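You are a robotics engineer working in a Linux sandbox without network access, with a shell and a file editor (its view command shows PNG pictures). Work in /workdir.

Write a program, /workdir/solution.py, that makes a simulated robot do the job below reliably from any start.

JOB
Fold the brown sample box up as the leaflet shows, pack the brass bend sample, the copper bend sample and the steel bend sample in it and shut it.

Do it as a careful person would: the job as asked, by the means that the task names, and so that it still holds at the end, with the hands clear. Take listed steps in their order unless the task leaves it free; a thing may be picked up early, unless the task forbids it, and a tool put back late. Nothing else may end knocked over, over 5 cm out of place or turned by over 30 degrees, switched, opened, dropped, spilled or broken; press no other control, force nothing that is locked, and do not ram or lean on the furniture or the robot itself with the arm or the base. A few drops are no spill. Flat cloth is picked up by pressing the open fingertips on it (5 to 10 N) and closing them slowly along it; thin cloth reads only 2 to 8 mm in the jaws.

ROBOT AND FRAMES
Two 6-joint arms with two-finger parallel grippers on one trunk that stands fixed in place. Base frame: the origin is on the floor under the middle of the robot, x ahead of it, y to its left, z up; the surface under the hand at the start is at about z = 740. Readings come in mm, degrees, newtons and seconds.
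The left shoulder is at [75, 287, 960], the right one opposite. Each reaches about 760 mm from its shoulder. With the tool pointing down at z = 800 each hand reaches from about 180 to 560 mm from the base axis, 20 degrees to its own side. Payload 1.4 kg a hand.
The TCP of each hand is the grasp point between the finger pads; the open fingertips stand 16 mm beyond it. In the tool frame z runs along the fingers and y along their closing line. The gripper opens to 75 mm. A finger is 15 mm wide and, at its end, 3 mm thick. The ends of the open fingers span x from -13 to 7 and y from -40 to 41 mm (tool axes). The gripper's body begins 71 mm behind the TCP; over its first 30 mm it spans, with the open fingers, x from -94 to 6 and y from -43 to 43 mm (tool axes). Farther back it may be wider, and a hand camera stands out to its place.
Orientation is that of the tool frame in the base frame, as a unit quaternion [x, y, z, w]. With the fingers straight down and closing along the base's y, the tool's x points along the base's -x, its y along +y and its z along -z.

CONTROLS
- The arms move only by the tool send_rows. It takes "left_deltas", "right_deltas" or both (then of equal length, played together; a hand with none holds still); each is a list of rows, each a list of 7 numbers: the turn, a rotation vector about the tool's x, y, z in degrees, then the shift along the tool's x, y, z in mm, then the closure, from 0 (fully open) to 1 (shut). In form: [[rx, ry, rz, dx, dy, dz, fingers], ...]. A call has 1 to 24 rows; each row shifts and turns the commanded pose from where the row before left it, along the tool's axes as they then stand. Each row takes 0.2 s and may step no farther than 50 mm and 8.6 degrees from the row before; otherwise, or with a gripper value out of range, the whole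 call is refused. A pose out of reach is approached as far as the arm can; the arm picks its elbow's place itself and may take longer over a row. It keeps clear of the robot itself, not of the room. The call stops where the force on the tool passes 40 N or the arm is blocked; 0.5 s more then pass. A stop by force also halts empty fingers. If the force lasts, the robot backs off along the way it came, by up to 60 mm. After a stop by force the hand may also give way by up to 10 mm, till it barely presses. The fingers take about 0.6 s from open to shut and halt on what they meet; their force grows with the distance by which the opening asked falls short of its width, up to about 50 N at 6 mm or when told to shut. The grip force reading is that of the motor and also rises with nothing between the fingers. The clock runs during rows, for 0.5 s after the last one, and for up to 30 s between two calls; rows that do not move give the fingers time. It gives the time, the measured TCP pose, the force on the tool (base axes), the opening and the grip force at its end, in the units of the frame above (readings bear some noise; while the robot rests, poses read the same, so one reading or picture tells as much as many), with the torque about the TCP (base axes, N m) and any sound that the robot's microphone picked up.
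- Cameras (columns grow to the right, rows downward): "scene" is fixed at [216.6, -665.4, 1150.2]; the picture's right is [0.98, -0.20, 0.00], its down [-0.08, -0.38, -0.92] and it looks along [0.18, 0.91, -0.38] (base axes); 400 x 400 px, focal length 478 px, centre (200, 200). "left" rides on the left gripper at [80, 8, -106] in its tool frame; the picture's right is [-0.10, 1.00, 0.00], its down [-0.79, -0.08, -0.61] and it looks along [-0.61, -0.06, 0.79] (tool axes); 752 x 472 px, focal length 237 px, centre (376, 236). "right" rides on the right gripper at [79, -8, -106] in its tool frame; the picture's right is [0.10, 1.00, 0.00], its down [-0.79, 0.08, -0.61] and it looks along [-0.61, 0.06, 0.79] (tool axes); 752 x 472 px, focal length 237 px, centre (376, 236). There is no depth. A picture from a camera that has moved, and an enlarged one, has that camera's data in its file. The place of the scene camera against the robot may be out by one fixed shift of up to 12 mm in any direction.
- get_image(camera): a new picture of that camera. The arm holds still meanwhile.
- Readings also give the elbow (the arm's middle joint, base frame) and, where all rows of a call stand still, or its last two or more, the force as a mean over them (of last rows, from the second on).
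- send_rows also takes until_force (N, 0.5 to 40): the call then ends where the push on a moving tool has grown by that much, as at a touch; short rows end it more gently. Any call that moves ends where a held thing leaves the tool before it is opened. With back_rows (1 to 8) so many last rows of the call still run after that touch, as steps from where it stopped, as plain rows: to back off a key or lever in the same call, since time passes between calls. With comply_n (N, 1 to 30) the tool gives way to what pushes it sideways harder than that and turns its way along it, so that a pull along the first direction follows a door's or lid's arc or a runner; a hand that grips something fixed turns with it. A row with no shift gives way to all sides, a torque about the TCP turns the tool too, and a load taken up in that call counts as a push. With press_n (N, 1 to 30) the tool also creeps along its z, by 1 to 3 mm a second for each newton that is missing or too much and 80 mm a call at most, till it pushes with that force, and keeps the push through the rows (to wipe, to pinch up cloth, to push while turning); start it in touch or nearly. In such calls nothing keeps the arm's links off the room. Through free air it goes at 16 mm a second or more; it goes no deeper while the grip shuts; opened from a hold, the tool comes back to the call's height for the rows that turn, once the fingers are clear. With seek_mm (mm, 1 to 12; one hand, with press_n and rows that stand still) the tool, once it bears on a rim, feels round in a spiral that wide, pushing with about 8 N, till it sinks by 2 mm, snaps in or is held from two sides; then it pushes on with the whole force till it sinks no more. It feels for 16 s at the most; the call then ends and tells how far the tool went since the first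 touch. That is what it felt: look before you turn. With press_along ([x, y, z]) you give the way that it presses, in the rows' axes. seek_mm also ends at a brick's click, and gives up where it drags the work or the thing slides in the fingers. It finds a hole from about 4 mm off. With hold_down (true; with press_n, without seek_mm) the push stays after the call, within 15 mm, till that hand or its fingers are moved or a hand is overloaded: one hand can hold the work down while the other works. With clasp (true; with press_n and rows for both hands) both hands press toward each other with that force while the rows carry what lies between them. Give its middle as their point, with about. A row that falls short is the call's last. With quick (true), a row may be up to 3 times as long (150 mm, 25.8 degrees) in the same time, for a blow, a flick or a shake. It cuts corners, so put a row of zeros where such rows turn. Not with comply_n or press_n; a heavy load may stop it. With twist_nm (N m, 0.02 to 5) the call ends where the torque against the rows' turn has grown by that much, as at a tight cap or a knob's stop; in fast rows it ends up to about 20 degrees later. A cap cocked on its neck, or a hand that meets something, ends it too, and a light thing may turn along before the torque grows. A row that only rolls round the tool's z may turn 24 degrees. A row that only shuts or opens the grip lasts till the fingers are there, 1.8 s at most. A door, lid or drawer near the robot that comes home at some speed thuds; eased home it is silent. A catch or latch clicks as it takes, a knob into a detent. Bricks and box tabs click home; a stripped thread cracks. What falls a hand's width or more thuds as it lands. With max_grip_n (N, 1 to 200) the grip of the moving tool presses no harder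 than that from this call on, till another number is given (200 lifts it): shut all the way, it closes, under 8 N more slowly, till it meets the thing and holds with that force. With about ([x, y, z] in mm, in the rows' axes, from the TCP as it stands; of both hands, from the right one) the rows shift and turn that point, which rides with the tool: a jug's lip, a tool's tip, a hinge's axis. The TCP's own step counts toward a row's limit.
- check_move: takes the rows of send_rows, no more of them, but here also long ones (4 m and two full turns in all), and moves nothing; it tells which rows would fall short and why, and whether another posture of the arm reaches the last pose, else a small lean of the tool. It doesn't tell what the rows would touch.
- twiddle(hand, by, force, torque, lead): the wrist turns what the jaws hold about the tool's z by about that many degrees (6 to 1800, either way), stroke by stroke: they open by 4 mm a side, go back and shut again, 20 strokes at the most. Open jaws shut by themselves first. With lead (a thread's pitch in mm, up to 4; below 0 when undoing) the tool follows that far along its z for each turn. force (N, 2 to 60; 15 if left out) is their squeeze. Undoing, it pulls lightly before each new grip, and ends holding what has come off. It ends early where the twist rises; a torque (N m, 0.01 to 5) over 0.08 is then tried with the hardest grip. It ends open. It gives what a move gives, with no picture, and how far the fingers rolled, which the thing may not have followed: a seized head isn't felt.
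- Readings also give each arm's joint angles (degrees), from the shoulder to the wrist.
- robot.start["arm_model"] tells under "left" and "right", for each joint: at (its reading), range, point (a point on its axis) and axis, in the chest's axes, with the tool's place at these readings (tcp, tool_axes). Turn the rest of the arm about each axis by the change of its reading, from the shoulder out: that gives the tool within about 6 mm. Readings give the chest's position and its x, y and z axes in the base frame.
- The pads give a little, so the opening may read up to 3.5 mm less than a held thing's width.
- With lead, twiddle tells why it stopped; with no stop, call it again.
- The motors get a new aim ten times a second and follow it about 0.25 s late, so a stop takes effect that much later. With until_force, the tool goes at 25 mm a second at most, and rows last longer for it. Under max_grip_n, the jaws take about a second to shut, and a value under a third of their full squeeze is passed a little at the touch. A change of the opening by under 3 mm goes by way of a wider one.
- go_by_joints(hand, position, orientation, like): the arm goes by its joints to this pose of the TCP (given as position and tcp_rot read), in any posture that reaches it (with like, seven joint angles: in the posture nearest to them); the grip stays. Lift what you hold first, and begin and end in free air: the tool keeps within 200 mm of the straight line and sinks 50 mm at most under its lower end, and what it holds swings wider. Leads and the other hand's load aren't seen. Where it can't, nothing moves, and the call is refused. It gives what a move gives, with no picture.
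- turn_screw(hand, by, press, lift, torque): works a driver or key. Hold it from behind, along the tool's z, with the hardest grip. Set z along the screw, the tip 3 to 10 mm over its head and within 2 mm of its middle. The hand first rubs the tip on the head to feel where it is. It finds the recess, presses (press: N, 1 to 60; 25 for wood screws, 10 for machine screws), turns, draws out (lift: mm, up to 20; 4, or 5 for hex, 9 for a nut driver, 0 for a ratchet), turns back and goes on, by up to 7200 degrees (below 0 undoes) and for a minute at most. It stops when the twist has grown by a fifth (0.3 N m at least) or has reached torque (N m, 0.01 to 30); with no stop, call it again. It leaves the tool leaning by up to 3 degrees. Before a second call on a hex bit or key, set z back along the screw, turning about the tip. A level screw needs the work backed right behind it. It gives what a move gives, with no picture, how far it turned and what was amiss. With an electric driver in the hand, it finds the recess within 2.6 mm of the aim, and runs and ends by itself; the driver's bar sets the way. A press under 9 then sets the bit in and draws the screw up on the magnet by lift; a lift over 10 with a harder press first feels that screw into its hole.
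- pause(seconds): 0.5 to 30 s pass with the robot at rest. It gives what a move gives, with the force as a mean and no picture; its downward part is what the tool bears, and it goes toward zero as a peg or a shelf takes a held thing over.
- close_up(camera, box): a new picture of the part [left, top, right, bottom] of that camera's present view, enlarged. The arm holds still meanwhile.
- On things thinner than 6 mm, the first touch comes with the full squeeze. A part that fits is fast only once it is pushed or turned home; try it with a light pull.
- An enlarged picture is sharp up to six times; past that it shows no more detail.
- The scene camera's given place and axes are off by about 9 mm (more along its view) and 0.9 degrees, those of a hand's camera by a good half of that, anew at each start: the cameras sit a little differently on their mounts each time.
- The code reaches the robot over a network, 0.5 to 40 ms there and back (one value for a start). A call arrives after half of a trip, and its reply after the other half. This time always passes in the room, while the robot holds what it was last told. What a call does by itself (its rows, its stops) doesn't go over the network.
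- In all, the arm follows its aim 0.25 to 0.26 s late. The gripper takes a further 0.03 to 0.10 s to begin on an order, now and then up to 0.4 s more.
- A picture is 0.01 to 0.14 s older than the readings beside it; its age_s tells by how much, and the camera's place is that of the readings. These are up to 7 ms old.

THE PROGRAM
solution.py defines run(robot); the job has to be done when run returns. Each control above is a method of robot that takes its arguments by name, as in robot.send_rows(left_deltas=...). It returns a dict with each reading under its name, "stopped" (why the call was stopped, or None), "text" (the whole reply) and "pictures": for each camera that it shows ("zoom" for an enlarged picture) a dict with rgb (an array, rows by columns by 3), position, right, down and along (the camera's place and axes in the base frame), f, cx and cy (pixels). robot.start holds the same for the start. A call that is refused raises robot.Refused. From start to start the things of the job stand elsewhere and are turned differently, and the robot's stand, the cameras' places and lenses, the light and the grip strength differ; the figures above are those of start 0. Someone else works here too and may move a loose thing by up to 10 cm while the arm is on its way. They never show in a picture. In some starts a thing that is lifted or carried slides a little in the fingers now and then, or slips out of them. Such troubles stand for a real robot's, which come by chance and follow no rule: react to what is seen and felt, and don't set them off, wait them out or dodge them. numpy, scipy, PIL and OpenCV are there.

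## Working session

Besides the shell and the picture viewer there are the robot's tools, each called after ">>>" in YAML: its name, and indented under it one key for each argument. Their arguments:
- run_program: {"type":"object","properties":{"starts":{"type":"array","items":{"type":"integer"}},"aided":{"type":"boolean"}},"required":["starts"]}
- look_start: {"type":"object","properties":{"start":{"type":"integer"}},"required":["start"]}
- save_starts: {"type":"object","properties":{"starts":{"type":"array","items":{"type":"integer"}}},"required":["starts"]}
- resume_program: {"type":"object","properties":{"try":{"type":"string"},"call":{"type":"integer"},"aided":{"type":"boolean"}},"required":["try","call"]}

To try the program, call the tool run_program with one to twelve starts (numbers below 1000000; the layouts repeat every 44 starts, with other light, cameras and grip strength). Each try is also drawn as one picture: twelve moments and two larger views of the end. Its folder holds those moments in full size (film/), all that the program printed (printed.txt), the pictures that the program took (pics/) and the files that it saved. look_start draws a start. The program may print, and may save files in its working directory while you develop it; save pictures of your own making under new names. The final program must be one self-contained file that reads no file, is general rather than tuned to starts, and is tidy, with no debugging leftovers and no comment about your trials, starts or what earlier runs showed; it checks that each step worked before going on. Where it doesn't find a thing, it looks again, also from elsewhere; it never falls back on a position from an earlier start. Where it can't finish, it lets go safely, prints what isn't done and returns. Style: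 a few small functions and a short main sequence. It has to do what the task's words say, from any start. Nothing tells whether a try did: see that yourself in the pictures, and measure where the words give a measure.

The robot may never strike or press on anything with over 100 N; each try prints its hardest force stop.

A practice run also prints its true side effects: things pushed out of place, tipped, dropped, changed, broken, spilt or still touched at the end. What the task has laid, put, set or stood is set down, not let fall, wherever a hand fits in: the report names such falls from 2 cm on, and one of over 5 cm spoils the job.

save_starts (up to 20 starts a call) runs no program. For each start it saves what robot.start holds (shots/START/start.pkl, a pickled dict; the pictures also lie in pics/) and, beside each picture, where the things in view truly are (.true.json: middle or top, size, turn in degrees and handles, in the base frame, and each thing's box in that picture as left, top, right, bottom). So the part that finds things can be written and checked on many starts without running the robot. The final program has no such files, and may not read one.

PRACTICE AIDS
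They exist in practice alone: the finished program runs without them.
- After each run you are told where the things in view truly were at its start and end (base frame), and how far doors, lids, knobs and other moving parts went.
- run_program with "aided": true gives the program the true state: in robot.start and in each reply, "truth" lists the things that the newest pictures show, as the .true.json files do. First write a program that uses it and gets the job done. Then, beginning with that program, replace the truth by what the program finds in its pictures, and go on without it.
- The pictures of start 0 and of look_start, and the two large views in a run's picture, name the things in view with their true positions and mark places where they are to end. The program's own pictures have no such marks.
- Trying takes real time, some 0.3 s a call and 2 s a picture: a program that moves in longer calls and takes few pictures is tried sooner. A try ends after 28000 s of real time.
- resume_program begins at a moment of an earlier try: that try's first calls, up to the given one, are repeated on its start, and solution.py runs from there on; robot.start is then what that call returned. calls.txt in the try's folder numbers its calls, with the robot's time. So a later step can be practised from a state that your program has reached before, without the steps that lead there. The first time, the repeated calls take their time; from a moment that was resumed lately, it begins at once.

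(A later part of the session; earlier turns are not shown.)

```bash
cd /workdir && cat src/a_geom.py src/b_box.py src/c_arm.py
```

```text
"""Fold the sample box as its leaflet shows, pack the three bend samples and shut it.

Box frame: origin under the middle of the base, u across the box, v toward the lid, z up.
Lengths are in mm, forces in N, and angles in degrees except for the arms' joints.
"""
import math

import cv2
import numpy as np
from scipy.ndimage import map_coordinates
from scipy.spatial.transform import Rotation

TABLE = 740.0
DOWN = np.diag([-1.0, 1.0, -1.0])
TIP = np.array([0.0, 0.0, 16.0])


class Trouble(Exception):
    """A step did not go as it should."""


# ---------------------------------------------------------------- geometry

def vec(*values):
    return np.array(values, float)


def sin(degrees):
    return math.sin(math.radians(degrees))


def cos(degrees):
    return math.cos(math.radians(degrees))


def rotv(v):
    angle = math.sqrt(np.dot(v, v))
    if angle < 1e-12:
        return np.eye(3)
    x, y, z = np.divide(v, angle)
    K = np.array([[0, -z, y], [z, 0, -x], [-y, x, 0]])
    return np.eye(3) + math.sin(angle) * K + (1 - math.cos(angle)) * K @ K


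def logr(R):
    return Rotation.from_matrix(R).as_rotvec()


def rot(x=0.0, y=0.0, z=0.0):
    return rotv(np.radians([x, y, z]))


def pose(R, p):
    T = np.eye(4)
    T[:3, :3], T[:3, 3] = R, p
    return T


def inv(T):
    return pose(T[:3, :3].T, -T[:3, :3].T @ T[:3, 3])


def at(T, points):
    return np.asarray(points, float) @ T[:3, :3].T + T[:3, 3]


def raised(T, height):
    return pose(np.eye(3), [0, 0, height]) @ T


def axes_pose(axes, p):
    U, _, V = np.linalg.svd(np.array(axes).T)
    return pose(U @ V, p)


def between(A, B, mm=30.0, degrees=7.0, pivot=TIP, least=1):
    """Evenly spaced poses after A up to B, on which the pivot goes straight."""
    turn = logr(A[:3, :3].T @ B[:3, :3])
    a, b = at(A, pivot), at(B, pivot)
    n = max(least, math.ceil(np.linalg.norm(b - a) / mm), math.ceil(np.degrees(np.linalg.norm(turn)) / degrees))
    turned = [(t, A[:3, :3] @ rotv(t * turn)) for t in np.arange(1, n + 1) / n]
    return [pose(R, a + t * (b - a) - R @ pivot) for t, R in turned]


# ---------------------------------------------------------------- the box

CARD = 3.0


def mirrored(outline):
    return [(-u, v) for u, v in reversed(outline)]


def whole(half):
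    return half + mirrored(half)


def strip(u, v0, v1):
    return whole([(u, v0), (u, v1)])


SIDE = [(79, -80.6), (130.4, -80.6), (130.4, 80.6), (79, 80.6)]
FRONT_EAR = [(82.5, -140), (118.5, -140), (128.5, -120), (128.5, -80.6), (82.5, -80.6)]
BACK_EAR = [(82.5, 80.6), (128.5, 80.6), (128.5, 118.5), (118.5, 138.5), (82.5, 138.5)]
WING = [(74.6, 140), (80, 140.5), (90, 145), (100, 155), (110, 172), (118, 188), (118, 269), (74.6, 285)]
INNER = [(27, -190.5), (28, -193.5), (59, -193.5), (60, -190.5), (74, -190.5), (77, -142)]
SLOT = [(25.5, -80), (62, -80), (62, -75), (25.5, -75)]

# name: the panel it hangs on, a point of its crease, the way it points when flat, its outline
PANELS = {
    'base': (None, (0, 0), (0, 1), strip(79, -84.2, 84.2)),
    'near side': ('base', (-79, 0), (-1, 0), mirrored(SIDE)),
    'far side': ('base', (79, 0), (1, 0), SIDE),
    'near front ear': ('near side', (-105.5, -80.6), (0, -1), mirrored(FRONT_EAR)),
    'far front ear': ('far side', (105.5, -80.6), (0, -1), FRONT_EAR),
    'near back ear': ('near side', (-105.5, 80.6), (0, 1), mirrored(BACK_EAR)),
    'far back ear': ('far side', (105.5, 80.6), (0, 1), BACK_EAR),
    'front wall': ('base', (0, -84.2), (0, -1), strip(80.5, -135.1, -84.2)),
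    'wall top': ('front wall', (0, -135.1), (0, -1), strip(77, -142, -135.1)),
    'inner wall': ('wall top', (0, -142), (0, -1), whole(INNER)),
    'back wall': ('base', (0, 84.2), (0, 1), strip(79, 84.2, 135.1)),
    'lid': ('back wall', (0, 135.1), (0, 1), strip(74.6, 135.1, 293.4)),
    'near wing': ('lid', (-74.6, 228), (-1, 0), mirrored(WING)),
    'far wing': ('lid', (74.6, 228), (1, 0), WING),
    'tuck': ('lid', (0, 293.4), (0, 1), whole([(70, 293.4), (58.5, 335)])),
}
NAMES = list(PANELS)


def panel_map():
    """Which panel lies at each quarter mm of the flat blank, counted from 1."""
    labels = np.zeros((2200, 1120), np.uint8)
    shapes = [(k + 1, panel[3]) for k, panel in enumerate(PANELS.values())]
    for label, outline in shapes + [(0, SLOT), (0, mirrored(SLOT))]:
        cv2.fillPoly(labels, [np.round((np.array(outline) + (140, 200)) * 4).astype(np.int32)], label)
    return labels


def rim_points(step=5.0):
    """Points on both faces along all edges: place, direction of the edge, panel."""
    rows = []
    shapes = [(k, panel[3]) for k, panel in enumerate(PANELS.values())]
    for k, outline in shapes + [(0, SLOT), (0, mirrored(SLOT))]:
        for a, b in zip(np.array(outline, float), np.roll(outline, -1, 0)):
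            length = np.linalg.norm(b - a)
            count = int((length - 2) / step)
            for t in (np.arange(count) + 0.5) / max(count, 1):
                rows += [[*(a + t * (b - a)), z, *(b - a) / length, 0, k] for z in (0, CARD)]
    rows = np.array(rows)
    return rows[:, :3], rows[:, 3:6], rows[:, 6].astype(int)


LABELS = panel_map()
RIM, RIM_WAY, RIM_PANEL = rim_points()


def crease(name):
    """A point on a panel's crease and the axis that folds it up, on the flat blank."""
    _, (u, v), (du, dv), _ = PANELS[name]
    return vec(u, v, CARD / 2), vec(dv, -du, 0)


def folded(angles):
    """The pose of each panel in the box frame."""
    poses = [np.eye(4)]
    for name, angle in zip(NAMES[1:], angles[1:]):
        point, axis = crease(name)
        R = rotv(axis * math.radians(angle))
        poses.append(poses[NAMES.index(PANELS[name][0])] @ pose(R, point - R @ point))
    return np.array(poses)


def carries(name, other):
    return other is not None and (other == name or carries(name, PANELS[other][0]))


CARRIES = np.array([[carries(a, b) for b in NAMES] for a in NAMES])


def box_frame(place):
    return pose(rot(z=place[2]), [place[0], place[1], TABLE])


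# ---------------------------------------------------------------- pictures

class Picture:
    """A camera picture, its colours evened out by the green of the table."""

    def __init__(self, data):
        self.f, self.centre = data['f'], vec(data['cx'], data['cy']) - 0.5
        self.given = axes_pose([data['right'], data['down'], data['along']], data['position'])
        rgb = cv2.GaussianBlur(data['rgb'].astype(np.float32), (0, 0), 0.7) + 1
        table = rgb[(rgb[..., 1] > 1.12 * rgb[..., 0]) & (rgb[..., 1] > rgb[..., 2]) & (rgb[..., 1] > 60)]
        if len(table) > 2000:
            rgb *= (vec(0.76, 1, 0.86) / np.median(table / table[:, 1:2], 0)).astype(np.float32)
        self.rgb = rgb
        red, green, blue = np.moveaxis(rgb, 2, 0)
        self.card = (red > 1.08 * green) & (red < 1.5 * green) & (blue < 0.87 * green) & (blue > 0.52 * green) & (red > 40)
        self.table = (red < 0.9 * green) & (blue < green) & (green > 32)
        self.redness = red - green

    def pixels(self, points):
        return self.centre + self.f * points[..., :2] / np.maximum(points[..., 2:], 1e-3)

    def rays(self, pixels):
        return np.concatenate([(pixels - self.centre) / self.f, np.ones_like(pixels[..., :1])], -1)

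    def read(self, layer, pixels, order=0):
        return map_coordinates(layer, [pixels[..., 1], pixels[..., 0]], order=order)


def covered(poses, rays):
    """Which rays from the camera meet a panel; the panels' poses are in the camera's frame."""
    hit = np.zeros(len(rays), bool)
    for k, T in enumerate(poses):
        eye, ways = inv(T)[:3, 3], rays @ T[:3, :3]
        for z in (0, CARD / 2, CARD):
            depth = (z - eye[2]) / (ways[:, 2] + 1e-12)
            cell = np.clip((eye[:2] + depth[:, None] * ways[:, :2] + (140.1, 200.1)) * 4, 0, (1119, 2199)).astype(int)
            hit |= (depth > 0) & (LABELS[cell[:, 1], cell[:, 0]] == k + 1)
    return hit


def rim_in(poses, which):
    T = poses[RIM_PANEL[which]]
    return np.einsum('nij,nj->ni', T[:, :3, :3], RIM[which]) + T[:, :3, 3]


def silhouette(picture, poses, panels):
    """The rim points of these panels that bound the box in a picture, their pixels and outward normals."""
    which = np.nonzero(panels[RIM_PANEL])[0]
    points = rim_in(poses, which)
    pixels = picture.pixels(points)
    way = picture.pixels(points + np.einsum('nij,nj->ni', poses[RIM_PANEL[which], :3, :3], RIM_WAY[which])) - pixels
    normals = way[:, ::-1] * (1, -1) / (np.linalg.norm(way, axis=1)[:, None] + 1e-9)
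    inside = (points[:, 2] > 30) & (pixels > 4).all(1) & (pixels < np.array(picture.card.shape[::-1]) - 5).all(1)
    which, pixels, normals = which[inside], pixels[inside], normals[inside]
    step = normals * (0.35 * picture.f / points[inside, 2:])
    ahead, behind = (covered(poses, picture.rays(pixels + way * step)) for way in (1, -1))
    normals[ahead] *= -1
    keep = (ahead != behind) & ~covered(poses, picture.rays(pixels + 4.5 * normals))
    return which[keep], pixels[keep], normals[keep]


def find_edges(picture, pixels, normals, reach):
    """How far along each normal the nearest edge from card to table lies, or nan."""
    offsets = np.arange(-reach - 3, reach + 3.1, 0.5)
    line = pixels[:, None] + normals[:, None] * offsets[:, None]
    card, table = (picture.read(layer.view(np.uint8), line) > 0 for layer in (picture.card, picture.table))
    redness = picture.read(picture.redness, line, 1)
    fall = redness[:, 3:-9] + redness[:, 4:-8] - redness[:, 8:-4] - redness[:, 9:-3]
    score = fall * ((card[:, :-12] | card[:, 2:-10]) & (table[:, 12:] | table[:, 10:-2]))
    best = (score * (1 - 0.4 * abs(offsets[6:-6]) / reach)).argmax(1).clip(2, fall.shape[1] - 3)
    near = best[:, None] + np.arange(-2, 3)
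    best = np.take_along_axis(near, np.take_along_axis(fall, near, 1).argmax(1)[:, None], 1)[:, 0].clip(1, fall.shape[1] - 2)
    before, peak, after = (fall[np.arange(len(best)), best + k] for k in (-1, 0, 1))
    shift = np.clip(0.5 * (after - before) / np.maximum(2 * peak - before - after, 1e-3), -1, 1)
    return np.where(score.max(1, initial=0) > 15, offsets[6:-6][best] + 0.5 * shift, np.nan)


# ---------------------------------------------------------------- the arms

JOINTS = [0, 1, 3, 4, 5, 6]
STIFFNESS = vec(80, 80, 80, 10, 10, 10) * 1000
# An arm's errors: joint offsets, sag, shift and tilt of its base, shift and turn of its camera, play.
ARM_ERROR = np.r_[np.zeros(6), -0.4, -0.1, -2, -2.5, np.zeros(17)]
ARM_DOUBT = np.r_[1, 1.5, 1.5, 2.5, 2, 3, 0.5, 0.5, 0.7, 1, 10, 5, 6, 0.5, 1, 5, 5, 5, 0.6, 0.6, 0.6, [0.12] * 6]
FINGERTIPS = np.array([[6, -39.4, 16], [6, 39.4, 16]])


class Chain:
    """The kinematics of an arm as its motors read it."""

    def __init__(self, model, chest):
        self.zero, self.limits = (np.radians(np.array(model[key])[JOINTS]) for key in ('at', 'range'))
        self.points = np.array(model['point'])[JOINTS] + chest
        self.axes = np.array(model['axis'])[JOINTS]
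        self.axes /= np.linalg.norm(self.axes, axis=1)[:, None]
        self.tool = axes_pose(model['tool_axes'], np.array(model['tcp']) + chest)

    def links(self, q):
        """The tool's pose, and a point and the axis of each joint."""
        R, shift, points, axes = np.eye(3), np.zeros(3), [], []
        for point, axis, angle in zip(self.points, self.axes, q - self.zero):
            points.append(R @ point + shift)
            axes.append(R @ axis)
            R = R @ rotv(axis * angle)
            shift = points[-1] - R @ point
        return pose(R, shift) @ self.tool, np.array(points), np.array(axes)

    def forward(self, q):
        return self.links(q)[0]

    def levers(self, q, point):
        """How a point of the tool moves with each joint."""
        T, points, axes = self.links(q)
        return np.cross(axes, at(T, point) - points)

    def inverse(self, goal, q):
        """Joint angles for a pose, and by how much they miss it."""
        for _ in range(40):
            T, points, axes = self.links(q)
            miss = np.r_[goal[:3, 3] - T[:3, 3], 200 * logr(goal[:3, :3] @ T[:3, :3].T)]
            if miss @ miss < 0.01:
                break
            J = np.vstack([np.cross(axes, T[:3, 3] - points).T, 200 * axes.T])
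            step = np.linalg.solve(J.T @ J + 25 * np.eye(6), J.T @ miss)
            q = np.clip(q + step * min(1, 0.4 / abs(step).max()), *self.limits.T)
        return q, np.linalg.norm(miss)


class Arm:
    """An arm with soft joints: where it really is, and what to order so that it goes and pushes as wanted."""

    def __init__(self, start, name, slots, state):
        self.name, self.slots, self.state = name, slots, state
        self.chain = Chain(start['arm_model'][name], vec(0, 0, 960))
        self.take(start)
        self.mount = inv(self.reading) @ Picture(start['pictures'][name]).given
        self.ordered, self.aim, self.goal = self.reading, self.q, self.pose
        self.lead, self.bias = np.zeros(6), np.zeros(6)
        self.opening, self.push, self.point = 75.0, np.zeros(3), TIP
        self.brightest = 0

    def take(self, reply):
        name = self.name
        self.reading = pose(Rotation.from_quat(reply[name + '_tcp_rot']).as_matrix(), reply[name + '_position'])
        self.q = self.chain.inverse(self.reading, np.radians(np.array(reply[name + '_joint angles'])[JOINTS]))[0]
        self.gap, self.grip = reply[name + '_finger_gap'], reply[name + '_gripper_force']

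    def load(self, q):
        return self.chain.levers(q, (-44, 0, -100))[:, 2] / 300

    def real(self, q, error=None):
        error = self.state[self.slots] if error is None else error
        T = self.chain.forward(q + np.radians(error[:6] + error[21:] + np.r_[0, error[6:10], 0] * self.load(q)))
        base, R = self.chain.points[0], rot(*error[13:15])
        return pose(R, base + error[10:13] - R @ base) @ T

    @property
    def pose(self):
        return self.real(self.q)

    def lens(self, error):
        return self.mount @ pose(rot(*error[18:21]), error[15:18])

    def view(self, error):
        return self.real(self.q, error) @ self.lens(error)

    def solve(self, goal, q):
        for _ in range(2):
            q, miss = self.chain.inverse(goal @ inv(self.real(q)) @ self.chain.forward(q), q)
        return q, miss

    def order(self):
        """The pose to order: ahead of the aim by the joints' friction and by what the push needs."""
        load = abs(self.load(self.aim))
        friction = np.radians([0.22, 0.35 + 0.6 * load[1], 0.45 + 0.25 * load[2], 0.65, 0.6, 0.6])
        q = self.aim + self.lead * friction + self.bias + self.chain.levers(self.aim, self.point) @ self.push / STIFFNESS
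        return self.chain.forward(np.clip(q, self.chain.limits[:, 0] + 0.02, self.chain.limits[:, 1] - 0.02))

    def head_for(self, goal):
        q, miss = self.solve(goal, self.aim)
        if miss > 8:
            raise Trouble(f'the {self.name} hand cannot reach')
        self.lead = np.clip(self.lead + (q - self.aim) / math.radians(0.25), -1, 1)
        self.aim, self.goal = q, goal

    def easy(self, goal):
        """Whether a pose lies well within the joints' ranges."""
        q, miss = self.solve(goal, np.radians([0, 40, 90, 40, 90, 0]))
        q = np.degrees(q)
        return miss < 1 and q[2] > 35 and abs(q[3]) < 80 and abs(q[5]) < 110

    def leaned(self, goal):
        """The pose, leaned about the fingertips as far as is needed to reach it."""
        tip = at(goal, TIP)
        axis = np.cross(tip - self.chain.points[0], [0, 0, 1])
        for angle in np.radians(np.arange(0, 70, 5)):
            R = rotv(axis / np.linalg.norm(axis) * angle) @ goal[:3, :3]
            if self.easy(pose(R, tip - R @ TIP)):
                return pose(R, tip - R @ TIP)
        raise Trouble(f'the {self.name} hand cannot reach')


class SceneCamera:
    name = 'scene'

    def __init__(self, start, slots):
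        self.slots, self.picture = slots, Picture(start['pictures']['scene'])

    def view(self, error):
        return self.picture.given @ pose(rot(*error[3:]), error[:3])
```

```bash
cd /workdir && cat src/d_rig.py
```

```text
# ---------------------------------------------------------------- the robot and what it knows

PLACE, ANGLES = np.arange(60, 63), np.arange(63, 63 + len(NAMES))
PLAY = np.r_[21:27, 48:54]


class Rig:
    """The robot, with one joint estimate of its own errors and of the box's place and folds."""

    def __init__(self, robot):
        self.robot = robot
        self.state = np.r_[ARM_ERROR, ARM_ERROR, np.zeros(9 + len(NAMES))]
        self.cov = np.diag(np.r_[ARM_DOUBT, ARM_DOUBT, [10] * 3, [1] * 3, 15, 15, 4, [0.1] * len(NAMES)] ** 2)
        self.left = Arm(robot.start, 'left', np.arange(27), self.state)
        self.right = Arm(robot.start, 'right', np.arange(27, 54), self.state)
        self.scene = SceneCamera(robot.start, np.arange(54, 60))

    @property
    def box(self):
        return box_frame(self.state[PLACE])

    def angle(self, name):
        return self.state[ANGLES[NAMES.index(name)]]

    def forget(self, slots, value, doubt):
        self.state[slots] = value
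        self.cov[slots, :] = self.cov[:, slots] = 0
        self.cov[slots, slots] = np.square(doubt)

    def expect(self, name, angle, doubt):
        self.forget(ANGLES[NAMES.index(name)], angle, doubt)

    def loosen(self, mm, degrees):
        self.cov[PLACE, PLACE] += np.square([mm, mm, degrees])

    def tool(self, place, yaw=0.0, roll=0.0, pitch=0.0, point=TIP):
        """The tool pose that has a point of the tool at a place in the box frame."""
        R = rot(z=yaw) @ DOWN @ rot(x=roll) @ rot(y=pitch)
        return self.box @ pose(R, np.array(place, float) - R @ point)

    def where(self, arm):
        return at(inv(self.box) @ arm.pose, arm.point)

    def picture(self, eye, window=None):
        if window is None:
            return Picture(self.robot.get_image(camera=eye.name)['pictures'][eye.name])
        return Picture(self.robot.close_up(camera=eye.name, box=window)['pictures']['zoom'])

    def send(self, orders, **options):
        """Sends lists of (pose, opening) to the arms, after asking whether they can follow."""
        count = max(len(rows) for rows in orders.values())
        for first in range(0, count, 24):
            call, ends = {}, {}
            for arm, rows in orders.items():
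                T, deltas = arm.ordered, []
                for k in range(first, min(count, first + 24)):
                    target, opening = rows[min(k, len(rows) - 1)]
                    step = inv(T) @ target
                    turn, shift = logr(step[:3, :3]), step[:3, 3]
                    part = 1 / max(1, np.linalg.norm(turn) / math.radians(8.5), np.linalg.norm(shift) / 49)
                    deltas.append(np.r_[np.degrees(turn * part), shift * part, np.clip(1 - opening / 75, 0, 1)].tolist())
                    T = T @ pose(rotv(turn * part), shift * part)
                call[arm.name + '_deltas'], ends[arm] = deltas, T
            verdict = self.robot.check_move(**call)['text']
            if 'short' in verdict:
                raise Trouble(verdict[:200])
            reply = self.robot.send_rows(**call, **options)
            for arm in (self.left, self.right):
                arm.take(reply)
                if arm in ends:
                    arm.ordered = arm.reading if reply['stopped'] else ends[arm]
            if reply['stopped']:
                raise Trouble(f"stopped: {reply['stopped']}")

    def play(self, paths, hold=0, **options):
        """Moves arms along paths. A step is a pose, or a pose with new push, point or opening."""
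        orders = {}
        for arm, path in paths.items():
            rows = []
            for step in path:
                goal, changes = step if isinstance(step, tuple) else (step, {})
                vars(arm).update(changes)
                arm.head_for(goal)
                rows.append((arm.order(), arm.opening))
            orders[arm] = rows + rows[-1:] * hold
        self.send(orders, **options)

    def go(self, arm, goal, mm=30, degrees=7, hold=0, **options):
        self.play({arm: between(arm.goal, goal, mm, degrees)}, hold, **options)

    def ramp(self, arm, goals, force):
        """A path on which the push changes evenly to a force given in the box frame."""
        change = self.box[:3, :3] @ force - arm.push
        return [(goal, dict(push=arm.push + change * (k + 1) / len(goals))) for k, goal in enumerate(goals)]

    def press(self, arm, force, goal=None, mm=3, rows=4, hold=1):
        goals = between(arm.goal, arm.goal if goal is None else goal, mm, 3, arm.point, rows)
        self.play({arm: self.ramp(arm, goals, force)}, hold)

    def settle(self, arm, tolerance=1.0, tries=2):
        """Takes up what friction has left between the tool and its goal."""
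        for _ in range(tries):
            if np.linalg.norm(at(arm.pose, arm.point) - at(arm.goal, arm.point)) < tolerance:
                return
            miss = arm.aim - arm.q
            off = abs(miss) > math.radians(0.08)
            short = off & (miss * arm.lead > 0)
            arm.bias = np.clip(arm.bias + 0.8 * miss * short, -0.02, 0.02)
            arm.lead = np.where(off & ~short, np.sign(miss), arm.lead)
            self.send({arm: [(arm.order(), arm.opening)] * 2})

    def land(self, arm, goal, force):
        """Sets the tool down by position and only then builds up a push, which would drive it aside in the air."""
        self.go(arm, raised(goal, 9), hold=2)
        self.settle(arm, 1.5)
        self.go(arm, raised(goal, -5), mm=3.5, hold=1)
        self.press(arm, force, goal, rows=5)

    def lift(self, arm, height):
        if arm.push.any():
            self.press(arm, np.zeros(3), hold=0)
        self.go(arm, raised(arm.goal, height), mm=15)


# ---------------------------------------------------------------- seeing the box

def seen_from(eye, state):
    return inv(eye.view(state[eye.slots])) @ box_frame(state[PLACE])


def edge_slopes(rig, eye, picture, which, normals):
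    """How far each rim point moves along its normal with each number of the state."""
    view = seen_from(eye, rig.state)
    poses = view @ folded(rig.state[ANGLES])
    points = rim_in(poses, which)
    pull = np.c_[normals, -(normals * points[:, :2]).sum(1) / points[:, 2]] * picture.f / points[:, 2:]
    slopes = np.zeros((len(which), len(rig.state)))
    for slot in np.r_[eye.slots, PLACE]:
        nudged = rig.state.copy()
        nudged[slot] += 0.01
        slopes[:, slot] = ((at(seen_from(eye, nudged) @ inv(view), points) - points) * pull).sum(1) / 0.01
    for k, name in enumerate(NAMES[1:], 1):
        point, axis = crease(name)
        swing = np.cross(poses[k, :3, :3] @ axis, points - at(poses[k], point))
        slopes[:, ANGLES[k]] = np.radians((swing * pull).sum(1)) * CARRIES[k, RIM_PANEL[which]]
    return slopes


def best_angle(rig, eye, picture, name, low, high):
    """The fold of a panel at which most of the box's outline lies on edges in the picture."""
    view, angles, k = seen_from(eye, rig.state), rig.state[ANGLES], NAMES.index(name)
    tried, scores = np.arange(low, high + 1, 1.5), []
    for angles[k] in tried:
        _, pixels, normals = silhouette(picture, view @ folded(angles), CARRIES[k])
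        offsets = find_edges(picture, pixels, normals, 3)
        on_table = picture.read(picture.table.view(np.uint8), pixels - 3 * normals)
        scores.append(np.nansum(1 / (1 + offsets ** 2)) - 0.5 * on_table.sum())
    return tried[np.argmax(scores)]


def fit_box(rig, eye, picture, ranges=None, reaches=(12, 8, 5, 3, 2)):
    """Fits the whole estimate to a picture; ranges gives the folds that are known only within limits.

    Returns the number of outline points that then lie on an edge, and of those that miss.
    """
    ranges = ranges or {}
    rig.forget(PLAY, 0, ARM_DOUBT[-1])
    for name, (low, high) in ranges.items():
        rig.expect(name, (low + high) / 2, 8)
    prior, firmness = rig.state.copy(), np.linalg.inv(rig.cov)
    panels = ~CARRIES[[NAMES.index(name) for name in ranges]].any(0)
    for reach in reaches:
        if reach == 3:
            for name, limits in ranges.items():
                slot = ANGLES[NAMES.index(name)]
                prior[slot] = rig.state[slot] = best_angle(rig, eye, picture, name, *limits)
            panels[:] = True
        which, pixels, normals = silhouette(picture, seen_from(eye, rig.state) @ folded(rig.state[ANGLES]), panels)
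        offsets = find_edges(picture, pixels, normals, reach)
        found = np.isfinite(offsets)
        slopes, change = edge_slopes(rig, eye, picture, which[found], normals[found]), np.zeros(len(prior))
        for _ in range(4):
            misses = offsets[found] - slopes @ change
            weighed = slopes.T / (1 + (misses / (0.3 + reach / 6)) ** 2) / 1.2 ** 2
            total = firmness + weighed @ slopes
            change += np.linalg.solve(total, weighed @ misses - firmness @ (rig.state + change - prior))
        rig.state += change
    rig.cov = np.linalg.inv(total)
    rig.forget(PLAY, 0, ARM_DOUBT[-1])
    astray = picture.read(picture.table.view(np.uint8), pixels - 3 * normals) | picture.read(picture.card.view(np.uint8), pixels + 3 * normals)
    return int((abs(misses) < 1.2).sum()), int((astray[~found] > 0).sum())


def search_box(rig, eye, picture, shifts, turns):
    """Takes the place, among shifts and turns of the present one, at which the outline fits the picture best."""
    view, place = inv(eye.view(rig.state[eye.slots])), rig.state[PLACE]
    poses = folded(rig.state[ANGLES])
    grid = np.mgrid[-150:151:14, -210:351:14, 3:4].reshape(3, -1).T.astype(float)
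    cells = np.clip((grid[:, :2] + (140, 200)) * 4, 0, (1119, 2199)).astype(int)
    labels = LABELS[cells[:, 1], cells[:, 0]].astype(int)
    T = poses[labels[labels > 0] - 1]
    points = np.einsum('nij,nj->ni', T[:, :3, :3], grid[labels > 0]) + T[:, :3, 3]
    worth = cv2.GaussianBlur(picture.card - picture.table.astype(np.float32), (0, 0), 2)
    offsets = np.array([(x, y, 0) for x in shifts[0] for y in shifts[1]], float)
    scores = [picture.read(worth, picture.pixels(at(view, at(box_frame(place + (0, 0, turn)), points) + offsets[:, None]))).sum(1)
              for turn in turns]
    turn, offset = np.unravel_index(np.argmax(scores), np.shape(scores))
    rig.state[PLACE] = place + offsets[offset] + (0, 0, turns[turn])


def find_fingertips(brightest, guesses):
    """The pixels of both open fingertips in the brightest of several pictures, where only the fingers are dark."""
    tips = []
    for corner in guesses.astype(int) - (30, 25):
        patch = cv2.resize(brightest[corner[1]:corner[1] + 60, corner[0]:corner[0] + 60], None, fx=5, fy=5, interpolation=cv2.INTER_CUBIC)
        level = (np.percentile(patch[-40:], 15) + np.percentile(patch[:100], 30)) / 2
        for _ in range(2):
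            labels = cv2.connectedComponents((patch < level).astype(np.uint8))[1]
            rows, columns = np.nonzero(labels == np.bincount(labels[-1], minlength=2)[1:].argmax() + 1)
            top = rows.min()
            column = int(round(columns[rows < top + 8].mean()))
            level = (np.median(patch[top + 25:top + 35, column - 3:column + 4])
                     + np.median(patch[max(0, top - 25):max(1, top - 12), column - 10:column + 11])) / 2
        tips.append(corner + vec(column + 0.5, top) / 5 - 0.5)
    return np.array(tips)


def fit_fingertips(rig, arm, picture):
    """Finds how the hand's camera sits, from where it shows the fingertips."""
    def expected(state):
        return picture.pixels(at(inv(arm.lens(state[arm.slots])), FINGERTIPS)).ravel()

    misses = find_fingertips(arm.brightest, expected(rig.state).reshape(2, 2)).ravel() - expected(rig.state)
    slopes = np.array([expected(rig.state + nudge) - expected(rig.state) for nudge in np.eye(len(rig.state)) * 0.01]).T / 0.01
    gain = rig.cov @ slopes.T @ np.linalg.inv(slopes @ rig.cov @ slopes.T + np.eye(4) * 0.4 ** 2)
    rig.state += gain @ misses
    rig.cov -= gain @ slopes @ rig.cov
```

```bash
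cd /workdir && cat src/e_steps.py dev/hooks.py dev/mk2 dev/x1.py dev/x2.py dev/x3.py
```

```text
# ---------------------------------------------------------------- steps

def look(rig, arm, goal=None, ranges=None):
    """Takes a picture, from a new pose if one is given, and fits the estimate to it."""
    if goal is not None:
        rig.go(arm, goal, hold=2)
    picture = rig.picture(arm)
    if arm.gap > 73:
        arm.brightest = np.maximum(arm.brightest, picture.rgb[..., :2].max(2))
    state, cov = rig.state.copy(), rig.cov.copy()
    good, bad = fit_box(rig, arm, picture, ranges)
    if good < 3 * bad + 20:
        rig.state[:], rig.cov = state, cov
        search_box(rig, arm, picture, [np.arange(-120, 121, 8)] * 2, np.arange(-40, 41, 4))
        rig.forget(PLACE, rig.state[PLACE], (15, 15, 5))
        good, bad = fit_box(rig, arm, picture, ranges, (20, 12, 8, 5, 3, 2))
    return picture


def park(rig, arm):
    way = 1 if arm is rig.left else -1
    rig.go(arm, pose(DOWN, [300, 330 * way, 950]), mm=40)


def find_box(rig):
    picture = Picture(rig.robot.start['pictures']['left'])
    rig.state[PLACE] = (400, 120, 15)
    search_box(rig, rig.left, picture, (np.arange(-200, 201, 16), np.arange(-250, 251, 16)), np.arange(-90, 91, 6))
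    for eye in (rig.left, rig.right):
        fit_box(rig, eye, Picture(rig.robot.start['pictures'][eye.name]), reaches=(20, 12, 8, 5, 3, 2))


def calibrate(rig, arm, views):
    """Learns an arm's errors from pictures of the blank."""
    for place, *turns in views:
        picture = look(rig, arm, arm.leaned(rig.tool(place, *turns)))
    fit_fingertips(rig, arm, picture)


def drag(rig, arm, target):
    """Slides the blank under two pressed fingertips."""
    grip = arm.leaned(rig.tool((0, 0, CARD), -60))
    rig.go(arm, raised(grip, 35))
    rig.land(arm, grip, (0, 0, -12))
    way = rig.box[:2, :2].T @ (target - rig.state[PLACE])[:2]
    rig.press(arm, np.r_[6 * way / max(np.linalg.norm(way), 20), -12])
    rig.go(arm, box_frame(target) @ inv(rig.box) @ grip, mm=6, degrees=2, hold=2)
    rig.state[PLACE] = target
    rig.loosen(20, 8)
    rig.lift(arm, 30)
    look(rig, arm, arm.leaned(rig.tool((-10, 60, 110), -60)))


# flap: its width, and the tool's yaw for bending it
FLAPS = {'near side': (51.4, -90), 'far side': (51.4, -90), 'near wing': (43.4, -90), 'far wing': (43.4, -90),
         'tuck': (41.6, 0), 'inner wall': (48.5, 0)}


def flap(name):
    """A flap's width, the tool's yaw, a point of the crease, the way out, and which finger is the inner one."""
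    width, yaw = FLAPS[name]
    _, hinge, outward, _ = PANELS[name]
    return width, yaw, vec(*hinge, 0), vec(*outward, 0), -np.sign(np.dot(outward, (-sin(yaw), cos(yaw))))


def look_at_flap(rig, arm, name, low, high):
    _, yaw, hinge, outward, _ = flap(name)
    arm.point, arm.opening = TIP, 75
    rig.loosen(4, 2)
    view = hinge - 40 * outward - 40 * vec(cos(yaw), sin(yaw), 0) + (0, 0, 85)
    look(rig, arm, rig.tool(view, yaw), {name: (max(low, 0), high)})


def pinch(rig, arm, name):
    """Gives a flat flap its first bend with one hand.

    The inner fingertip stands on the card inside the crease, the outer finger closes on the flap's edge,
    and the hand rolls about the inner tip. The crease keeps a part of the bend.
    """
    width, yaw, hinge, outward, inner = flap(name)
    start = max(rig.angle(name), 0)
    anchor = hinge - outward * (71.5 - width * cos(start) - 1.5 * sin(start)) + (0, 0, CARD)

    def step(roll, gap, opening):
        point = vec(0, inner * (gap / 2 + 2.5), 16)
        return rig.tool(anchor, yaw, inner * roll, 0, point), dict(point=point, opening=opening)

    roll = -2.3 if start < 6 else -1.0
    goal, changes = step(roll, 75, 75)
    vars(arm).update(changes)
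    rig.go(arm, raised(goal, 75))
    rig.land(arm, goal, (0, 0, -22))
    rig.press(arm, outward * (2 * outward[0] - 2) + (0, 0, -22), rows=2, hold=0)
    note('pinch', rig, arm, name, 'land')
    rig.play({arm: [step(roll, 72, 63), step(roll, 69, 63)]}, 1, max_grip_n=13)
    note('pinch', rig, arm, name, 'shut')
    gap = arm.gap
    rig.play({arm: [step(r, gap - 2, gap - 6 - 4 * (k // 2)) for k, r in enumerate(np.linspace(roll, 24, 7)[1:])]}, max_grip_n=12)
    note('pinch', rig, arm, name, '')
    rig.play({arm: [step(r, min(arm.gap + (24 - r) / 12 * (75 - arm.gap), 75), 75) for r in np.arange(20, -1, -4)]})
    rig.lift(arm, 20 + width * sin(start + 20))
    look_at_flap(rig, arm, name, start - 8, start + 30)
    note('pinch', rig, arm, name, 'end')


def hold(rig, arm, place):
    """Presses the card down with the shut fingers, leaning away from the other hand."""
    arm.opening, arm.point = 0, TIP
    goal = rig.tool((*place, CARD), 0, 30 if arm is rig.left else -30, 10)
    rig.go(arm, raised(goal, 85), max_grip_n=20)
    rig.land(arm, goal, (0, 0, -14))


def release(rig, arm):
    rig.lift(arm, 85)
    arm.opening = 75


def sweep(rig, arm, holder, name):
    """Folds a flap that has its first bend far over, with the flat face of the outer finger."""
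    width, yaw, hinge, outward, inner = flap(name)
    start = rig.angle(name)
    arm.opening, arm.point = 75, vec(0, -inner * 37.5, 16)

    def step(angle, share=1.0, away=0.0):
        if angle < 90:
            out = width * cos(angle) + 1.5 * sin(angle)
            up = max(1, 1.5 + width * sin(angle) - np.interp(angle, [12, 40, 90], [11, 16, 11]))
            force = -outward * np.interp(angle, [40, 70, 90], [8.5, 6, 5.6]) + (0, 0, np.interp(angle, [12, 25, 35], [0, 1.2, 0]))
        else:
            out, up = (width - 10.4) * cos(angle) + 1.5 * sin(angle), 1.5 + (width - 10.4) * sin(angle) - 1.5 * cos(angle)
            force = 5.6 * (-outward * sin(angle) + (0, 0, cos(angle)))
        place = hinge + outward * (out + away) + (0, 0, up) + (0, 25 if 'side' in name else 7 * abs(outward[0]), 0)
        return rig.tool(place, yaw, -3 * inner, -15 * abs(outward[0]), arm.point), dict(push=rig.box[:3, :3] @ force * share)

    goal = step(start, away=9)[0]
    rig.go(arm, raised(goal, 70))
    rig.go(arm, raised(goal, 12), mm=15, hold=1)
    rig.go(arm, goal, mm=4, hold=1)
    rig.settle(arm, 1.5)
    touch = [step(start, share, 9 * max(1 - 2 * share, 0)) for share in np.linspace(0, 1, 7)[1:]]
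    rig.play({arm: touch, holder: rig.ramp(holder, [holder.goal] * 6, 3 * outward + (0, 0, -14))})
    rep(rig, arm, 'touch')
    rig.play({arm: [step(angle) for angle in np.linspace(start, 145, 25)[1:]]})
    rep(rig, arm, 'over')
    back = [step(angle, max(0, (angle - 100) / 45)) for angle in np.linspace(145, 55, 11)[1:]]
    rig.play({arm: back, holder: rig.ramp(holder, [holder.goal] * 10, (0, 0, -14))})
    rig.lift(arm, 45)


# the shut fingers' corners, at the tip and where they pass a wall's top edge
FINGER_CORNERS = np.array([(x, y * way, z) for x, y, z in ((6, 2.5, 16), (-6, 2.5, 16), (6, 7, -4), (-23, 7, -4)) for way in (1, -1)])


def fold_ear(rig, arm, name):
    """Leads an ear round its upright crease with the shut fingertips, the side standing."""
    k, (u, v) = NAMES.index(name), PANELS[name][1]
    yaw = -90 if arm is rig.left else 90
    arm.opening, arm.point = 0, TIP
    corners = (FINGER_CORNERS - TIP) @ (inv(rig.box) @ rig.tool(np.zeros(3), yaw, 0, -22))[:3, :3].T

    def step(angle, force):
        angles = rig.state[ANGLES]
        angles[k] = angle
        T = folded(angles)[k]
        place = at(T, (np.sign(u) * 108, v + np.sign(v) * 42, 0)) - T[:3, 2] * (corners @ T[:3, 2]).max()
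        return rig.tool(place, yaw, 0, -22), dict(push=rig.box[:3, :3] @ T[:3, 2] * force)

    start = rig.angle(name) - 20
    goal = step(start, 0)[0]
    rig.go(arm, raised(goal, 55), max_grip_n=20)
    rig.go(arm, goal, mm=12)
    rig.play({arm: [step(angle, 1.5) for angle in np.linspace(start, 158, 23)[1:]]}, 1)
    rep(rig, arm, 'ear')
    rig.play({arm: [step(angle, 0) for angle in np.linspace(158, 55, 9)[1:]]})
    rig.lift(arm, 50)


# ================================================================ development only
import pickle, time
np.set_printoptions(precision=1, suppress=True, linewidth=220)
TRUE = {'near': 'left', 'far': 'right'}
def true_name(n): return 'brown sample box ' + {'tuck': 'lid flap', 'near wing': 'left lid wing', 'far wing': 'right lid wing'}.get(n, ' '.join(TRUE.get(w, w) for w in n.split()))
class Spy:
    def __init__(s, robot):
        s.r, s.start, s.Refused, s.calls, s.log, s.rig, s.last, s.truth = robot, robot.start, robot.Refused, 0, [], None, robot.start, {}
        s.truth.update({t['name']: t for t in robot.start.get('truth') or []})
    def __getattr__(s, n):
        def call(**k):
            r = getattr(s.r, n)(**k); s.calls += 1
            if n == 'check_move': return r
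            s.truth.update({t['name']: t for t in r.get('truth') or []})
            e = dict(kind=n, call=s.calls, state=s.rig.state.copy(), opt={a: b for a, b in k.items() if 'deltas' not in a}, true={a: s.truth[true_name(a)]['now'] for a in NAMES[1:] if true_name(a) in s.truth}, tbox=s.truth.get('brown sample box'))
            if n in ('get_image', 'close_up'):
                p = dict(list(r['pictures'].values())[0]); p['rgb'] = cv2.imencode('.jpg', p['rgb'], [cv2.IMWRITE_JPEG_QUALITY, 96, cv2.IMWRITE_JPEG_SAMPLING_FACTOR, 0x111111])[1]; e['pic'] = p; e['cov'] = s.rig.cov.astype(np.float32)
            else:
                s.last = r
                odd = [(a, v) for a, v in r.items() if not a.startswith(('left_', 'right_', 'chest', 'clock', 'text', 'truth', 'pictures')) and 'allow' not in a and 'so far' not in a and v]
                if odd: print('!!', r['clock'], odd)
            e['r'] = {a: v for a, v in s.last.items() if a not in ('pictures', 'text', 'truth', 'arm_model')}
            e['arms'] = {h.name: dict(goal=h.goal, point=h.point, push=h.push, ordered=h.ordered, opening=h.opening) for h in (s.rig.left, s.rig.right)}
            s.log.append(e); return r
        return call
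    def now(s, n): return s.truth.get(true_name(n), {}).get('now', np.nan)
def ab(n): return ''.join(w[0] for w in n.split()).upper()
def angles(rig, least=1.5): return ' '.join('%s=%.0f' % (ab(n), rig.robot.now(n)) for n in NAMES[1:] if abs(rig.robot.now(n)) > least)
LINE = []
def note(what, rig, arm, name, tag):
    z = (inv(rig.box) @ arm.pose)[:3, 2]
    if tag == 'land': LINE[:] = ['%.0f %s %.0f' % (rig.robot.last['clock'], name, rig.robot.now(name))]
    elif tag == 'end':
        print(*LINE, '-> %.0f (seen %.0f)' % (rig.robot.now(name), rig.angle(name)), rig.state[PLACE].round().astype(int))
    else: LINE.append('g%.0f/%.0fN:%.0f' % (arm.gap, arm.grip, rig.robot.now(name)))
_fit_box = fit_box
def fit_box(rig, eye, picture, *a, **k):
    before = (inv(rig.box) @ eye.pose)[:3, 3] if hasattr(eye, 'pose') else 0
    r = _fit_box(rig, eye, picture, *a, **k)
    if hasattr(eye, 'pose') and (VERBOSE or r[0] < 3 * r[1] + 20): print('  look', eye.name, r, (inv(rig.box) @ eye.pose)[:3, 3] - before, rig.state[PLACE])
    return r
VERBOSE = False
def ckpt(rig, name):
    spy = rig.robot; rig.robot = None; pickle.dump((rig, spy.calls, spy.truth), open(name + '.ck', 'wb')) if False else None
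    d = {k: (v if k not in ('left', 'right', 'scene') else None) for k, v in vars(rig).items()}
    arms = {h.name: {k: v for k, v in vars(h).items() if k not in ('chain', 'state')} for h in (rig.left, rig.right)}
    start = {k: v for k, v in (rig.first if hasattr(rig, 'first') else spy.start).items()}
    d.pop('first', None); pickle.dump((d, arms, spy.calls, spy.truth, start), open(name + '.ck', 'wb')); rig.robot = spy; print('CKPT', name, spy.calls)
def begin(robot, path=None):
    spy = Spy(robot)
    if path:
        d, arms, spy.calls, spy.truth, start = pickle.load(open('/workdir/runs/' + path + '.ck', 'rb')); spy.start = start
    rig = Rig(spy); spy.rig = rig; rig.first = spy.start
    if path:
        rig.state[:] = d.pop('state'); vars(rig).update({k: v for k, v in d.items() if v is not None})
        for h in (rig.left, rig.right): vars(h).update(arms[h.name])
    return rig
def guarded(rig, f):
    import traceback
    try: f(rig)
    except Trouble as e: print('TROUBLE', rig.robot.last['clock'], e, traceback.format_exc().split('\n')[3::2][-6:-2] and [l.strip().split(', ', 1)[-1] for l in traceback.format_exc().split('\n') if l.strip().startswith('File')][1:4])
    finally: pickle.dump(dict(log=rig.robot.log, start=rig.first), open('log.pkl', 'wb'))
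def rep(rig, arm, tag=''):
    print('%.0f' % rig.robot.last['clock'], tag, arm.name[0], rig.where(arm), 'F', -(np.array(rig.robot.last[arm.name + '_ft_force']) @ rig.box[:3, :3]).round(), 'g%.0f/%.0f' % (arm.gap, arm.grip), angles(rig))
def peek(rig, half=150, c=(0, 0, 30)):
    p = rig.scene.picture; X = at(inv(p.given) @ rig.box, c); x = p.pixels(X); k = half * p.f / X[2]
    rig.picture(rig.scene, [int(np.clip(v, 0, 400)) for v in (x[0] - k, x[1] - k, x[0] + k, x[1] + k)])
cd /workdir; cat src/[a-y]_*.py dev/hooks.py dev/$1.py > solution.py; python3 -m py_compile solution.py; [ -n "$2" ] && python3 dev/mock2.py $2 | cut -c1-200 | head -${3:-15}
LEFT_VIEWS = [((-20, 0, 130), 0, 0, 10), ((-20, 60, 70), -90, 15, 0), ((20, 40, 70), -90, -20, -10), ((0, 230, 70), -80, 0, 0), ((0, 200, 70), 0, -15, 10)]
def job(rig):
    L = rig.left
    find_box(rig); park(rig, rig.right); calibrate(rig, L, LEFT_VIEWS)
    target = vec(np.clip(rig.state[60], 355, 390), 115, 0); out = [rig.state[PLACE].round()]
    for _ in range(3):
        d = abs(rig.state[PLACE] - target)
        if max(d[:2]) < 15 and d[2] < 6: break
        drag(rig, L, target); out.append(rig.state[PLACE].round())
    print('drag', *out); ckpt(rig, 'placed')
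    for name, n in (('near side', 6), ('far side', 6), ('far wing', 2), ('near wing', 2), ('tuck', 2)):
        for _ in range(n):
            pinch(rig, L, name, 26 if name == 'near side' else 30)
            if rig.angle(name) > 70: break
def run(robot): guarded(begin(robot), job)
RIGHT_VIEWS = [((0, -60, 120), 10, 0, 0), ((-20, -60, 60), 70, -15, 0), ((20, -40, 60), 0, -35, 5), ((20, -110, 60), 0, 15, -10), ((-30, -60, 70), -40, -10, 0)]
def hold(rig, arm, place, force=14):
    arm.opening, arm.point = 0, TIP
    goal = rig.tool(place, 0, -30, 10)
    rig.go(arm, raised(goal, 70), max_grip_n=20); rig.land(arm, goal, (0, 0, -force))
def job(rig):
    L, R = rig.left, rig.right
    global VERBOSE; VERBOSE = True
    park(rig, L); calibrate(rig, R, RIGHT_VIEWS); park(rig, R)
    look(rig, L, rig.tool((-40, 70, 85), -90)); rig.go(L, rig.tool((-92, 35, 85), -90, -5, -15))
    hold(rig, R, (0, -25, CARD)); ckpt(rig, 'held')
    L.point = vec(0, -37.5, 16)
    for roll, N in ((-4, 8), (-4, 12), (-8, 8), (-8, 12), (-15, 10)):
        P = lambda s, z: rig.tool((-79 - s, 25, z), -90, roll, 0, L.point)
        rig.go(L, P(58, 30)); rig.land(L, P(58, 0), (0, 0, -3))
        rig.play({L: rig.ramp(L, between(L.goal, P(51.4, 0), pivot=L.point, least=5), vec(N, 0, -3)), R: rig.ramp(R, [R.goal] * 5, vec(-N / 2, 0, -14))}, 1)
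        p0 = rig.where(L); out = ['r%d N%d' % (roll, N), p0]
        rig.play({L: [(P(51.4 * cos(t), 51.4 * sin(t)), dict(push=rig.box[:3, :3] @ vec(N * cos(t), 0, t / 13 * 4.5 - N * sin(t)))) for t in (0, 3, 7, 10)]})
        for k in range(5):
            p = rig.where(L) - p0; a = rig.robot.now('near side'); out.append('%.1f z%.1f s%.1f u%.1f |' % (a, p[2], p[2] - 51.4 * sin(a), p[0]))
            if a < 1.5 and k: break
            rig.play({L: [L.goal] * 3})
        print(*out)
        rig.play({L: rig.ramp(L, [L.goal] * 3, vec(0, 0, 0)), R: rig.ramp(R, [R.goal] * 3, vec(0, 0, -14))}); rig.go(L, P(60, 30))
def run(robot): guarded(begin(robot, '041_start13/placed'), job)
def pinch(rig, arm, name, most=24.0, F=13, rows=6):
    width, yaw = FLAPS[name]
    _, hinge, outward, _ = PANELS[name]
    start = max(rig.angle(name), 0)
    way = -np.sign(np.dot(outward, (-sin(yaw), cos(yaw))))
    clear = 6
    inset = 77.5 - clear - width * cos(start) - 1.5 * sin(start)
    anchor = np.r_[np.subtract(hinge, np.multiply(outward, inset)), CARD]
    def step(roll, gap, **changes):
        point = vec(0, way * (gap / 2 + 2.5), 16)
        return rig.tool(anchor, yaw, way * roll, 0, point), dict(point=point, **changes)
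    roll = -2.3 if start < 6 else -1.0
    goal, changes = step(roll, 75)
    arm.point, arm.opening = changes['point'], 75
    rig.go(arm, raised(goal, 60))
    rig.land(arm, goal, (0, 0, -PRESS))
    rig.press(arm, np.r_[-np.multiply(outward, 2 - 2 * outward[0]), -PRESS], rows=2, hold=0)
    note('pinch', rig, arm, name, 'land')
    rig.play({arm: [step(roll, gap, opening=75 - clear - 6) for gap in np.linspace(75, 75 - clear, 3)[1:]]}, 1, max_grip_n=F)
    note('pinch', rig, arm, name, 'shut')
    gap = arm.gap
    rig.play({arm: [step(r, gap - 2, opening=gap - 6 - 4 * (k // 2)) for k, r in enumerate(np.linspace(roll, most, rows + 1)[1:])]}, max_grip_n=F - 1)
    note('pinch', rig, arm, name, '')
    gaps = np.linspace(arm.gap, 75, 4)[1:]
    rig.play({arm: [step(r, gap, opening=75) for r, gap in zip(np.linspace(most, 0, 7)[1:], np.r_[gaps, [75] * 3])]})
    rig.lift(arm, 20 + width * sin(min(start + 20, 80)))
    arm.point = TIP
    rig.loosen(3, 1)
    view = np.r_[np.subtract(hinge, np.multiply(outward, 40)) + 40 * vec(-cos(yaw), -sin(yaw)), 85]
    look(rig, arm, rig.tool(view, yaw), {name: (max(start - 8, 0), min(start + 30, 88))})
    note('pinch', rig, arm, name, 'end')
def job(rig):
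    L = rig.left
    for name in ('near side', 'near wing', 'far wing', 'far side', 'tuck'):
        for _ in range(3):
            pinch(rig, L, name)
            if rig.angle(name) > 11: break
    ckpt(rig, 'started')
def run(robot): guarded(begin(robot, '041_start13/placed'), job)
```

```bash
cd /workdir && ls pics start0/pics runs | head -100; ls runs/043_start13; cat dev/mont.py dev/mock2.py dev/reach2.py
```

```text
pics:

runs:
002_start0
003_start11
004_start13
005_start13
006_start1
006_start13
007_start13
008_start13
009_start13
010_start13
011_start13
012_start13
013_start13
014_start13
015_start13
016_start13
017_start18
018_start18
019_start18
020_start18
021_start18
022_start18
023_start18
024_start13
025_start13
026_start13
027_start13
028_start13
029_start13
030_start13
031_start13
032_start13
033_start13
034_start13
035_start13
036_start13
037_start13
038_start13
039_start13
040_start13
041_start1
041_start13
041_start14
041_start19
041_start7
041_start8
042_start13
043_start13

start0/pics:
000_left.json
000_left.png
000_right.json
000_right.png
000_scene.json
000_scene.png
calls.txt
film
film.png
log.pkl
pics
printed.txt
solution.py
started.ck
import sys,pickle,cv2,numpy as np
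def mont(imgs,cols=4,w=500,out='/tmp/m.png',labels=None,h=None):
    h=h or int(w*max(min(1,im.shape[0]/im.shape[1]) for im in imgs)); rows=(len(imgs)+cols-1)//cols
    W=np.zeros((rows*h,cols*w,3),np.uint8)
    for i,im in enumerate(imgs):
        im=np.asarray(im); k=min(w/im.shape[1],h/im.shape[0]); t=cv2.resize(im,None,fx=k,fy=k,interpolation=cv2.INTER_AREA)[:h,:w].copy()
        cv2.putText(t,str(i if labels is None else labels[i]),(4,16),0,0.55,(255,255,0),1,cv2.LINE_AA)
        W[i//cols*h:i//cols*h+t.shape[0],i%cols*w:i%cols*w+t.shape[1]]=t
    cv2.imwrite(out,W[...,::-1])
if __name__=='__main__':
    import glob
    d=sorted(glob.glob('/workdir/runs/'+sys.argv[1]+'*'))[-1] if sys.argv[1]!='-' else sorted(glob.glob('/workdir/runs/*'))[-1]
    L=pickle.load(open(d+'/log.pkl','rb')); P=[e for e in L if e['kind']=='pic']
    a=sys.argv[2:]; P=list(enumerate(P))
    if a and a[0]: P=[P[i] for i in eval('np.r_['+a[0]+']') if i<len(P)]
    cols=int(a[1]) if len(a)>1 else 4; w=int(a[2]) if len(a)>2 else 1500//cols
    mont([e['pic']['rgb'] for i,e in P],cols=cols,w=w,labels=['%d %s'%(i,e['tag']) for i,e in P])
import sys,pickle,json,numpy as np,os
os.chdir('/tmp')
G={}; exec(open('/workdir/solution.py').read(),G); globals().update({k:v for k,v in G.items() if not k.startswith('__')})
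s=sys.argv[1]; st=pickle.load(open(f'/workdir/shots/{s}/start.pkl','rb'))
class M:
    Refused=Exception
    def __init__(s): s.start=st; s.r={k:v for k,v in st.items() if k in('stopped','clock') or k.startswith(('left_','right_'))}; s.ch={h:Chain(st['arm_model'][h],vec(0,0,960)) for h in('left','right')}; s.T={h:pose(Rotation.from_quat(st[h+'_tcp_rot']).as_matrix(),st[h+'_position']) for h in s.ch}
    def check_move(s,**k): return dict(text='ok')
    def send_rows(s,**k):
        for h in s.ch:
            for row in k.get(h+'_deltas',[]):
                s.T[h]=s.T[h]@pose(rotv(np.radians(row[:3])),row[3:6]); a=np.array(s.r[h+'_joint angles'],float)
                q,e=s.ch[h].inverse(s.T[h],np.radians(a[JOINTS])); a[JOINTS]=np.degrees(q); s.r[h+'_joint angles']=a
                s.r[h+'_position']=s.T[h][:3,3]; s.r[h+'_tcp_rot']=Rotation.from_matrix(s.T[h][:3,:3]).as_quat(); s.r[h+'_finger_gap']=75*(1-row[6]); s.r[h+'_gripper_force']=5
        s.r['clock']+=.5+.2*max(len(v) for n,v in k.items() if 'deltas' in n); return dict(s.r)
    def pause(s,seconds): return dict(s.r)
def look(rig,arm,goal=None,ranges=None):
    if goal is not None: rig.go(arm,goal,hold=2)
    for n,(a,b) in (ranges or {}).items(): rig.expect(n,a+.6*(b-a),1)
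G['look']=look
for n in('fit_fingertips','peek'): G[n]=lambda *a,**k:None
Rig.settle=lambda *a,**k:None
m=M(); run(m); print('time',m.r['clock'])
import pickle,sys,glob
for f in sorted(glob.glob('/workdir/src/[a-y]_*.py')): exec(open(f).read())
class Rb: start=pickle.load(open('/workdir/shots/13/start.pkl','rb'))
rig=Rig(Rb); L,R=rig.left,rig.right
def margin(h,T):
    best=(-99,'x')
    for q6 in(0,-90,90):
        q,e=h.chain.inverse(T,np.radians([0,40,90,40,90,q6])); q,e=h.chain.inverse(T,q)
        m=np.degrees(np.minimum(q-h.chain.limits[:,0],h.chain.limits[:,1]-q)); m[2]=min(m[2],167-np.degrees(q[2]))
        best=max(best,(m.min() if e<1 else -e,str(m.argmin()+1)))
    return best
def study(items,xs=(360,395,430),ys=(100,175,250),yaw=0):
    for name,h,*a in items:
        out=[]
        for x in xs:
            for y in ys: rig.state[PLACE]=(x,y,yaw); m,j=margin(h,rig.tool(*a)); out.append('%4.0f:%s'%(m,j))
            out.append('|')
        print('%-16s'%name,h.name[0],' '.join(out))
```

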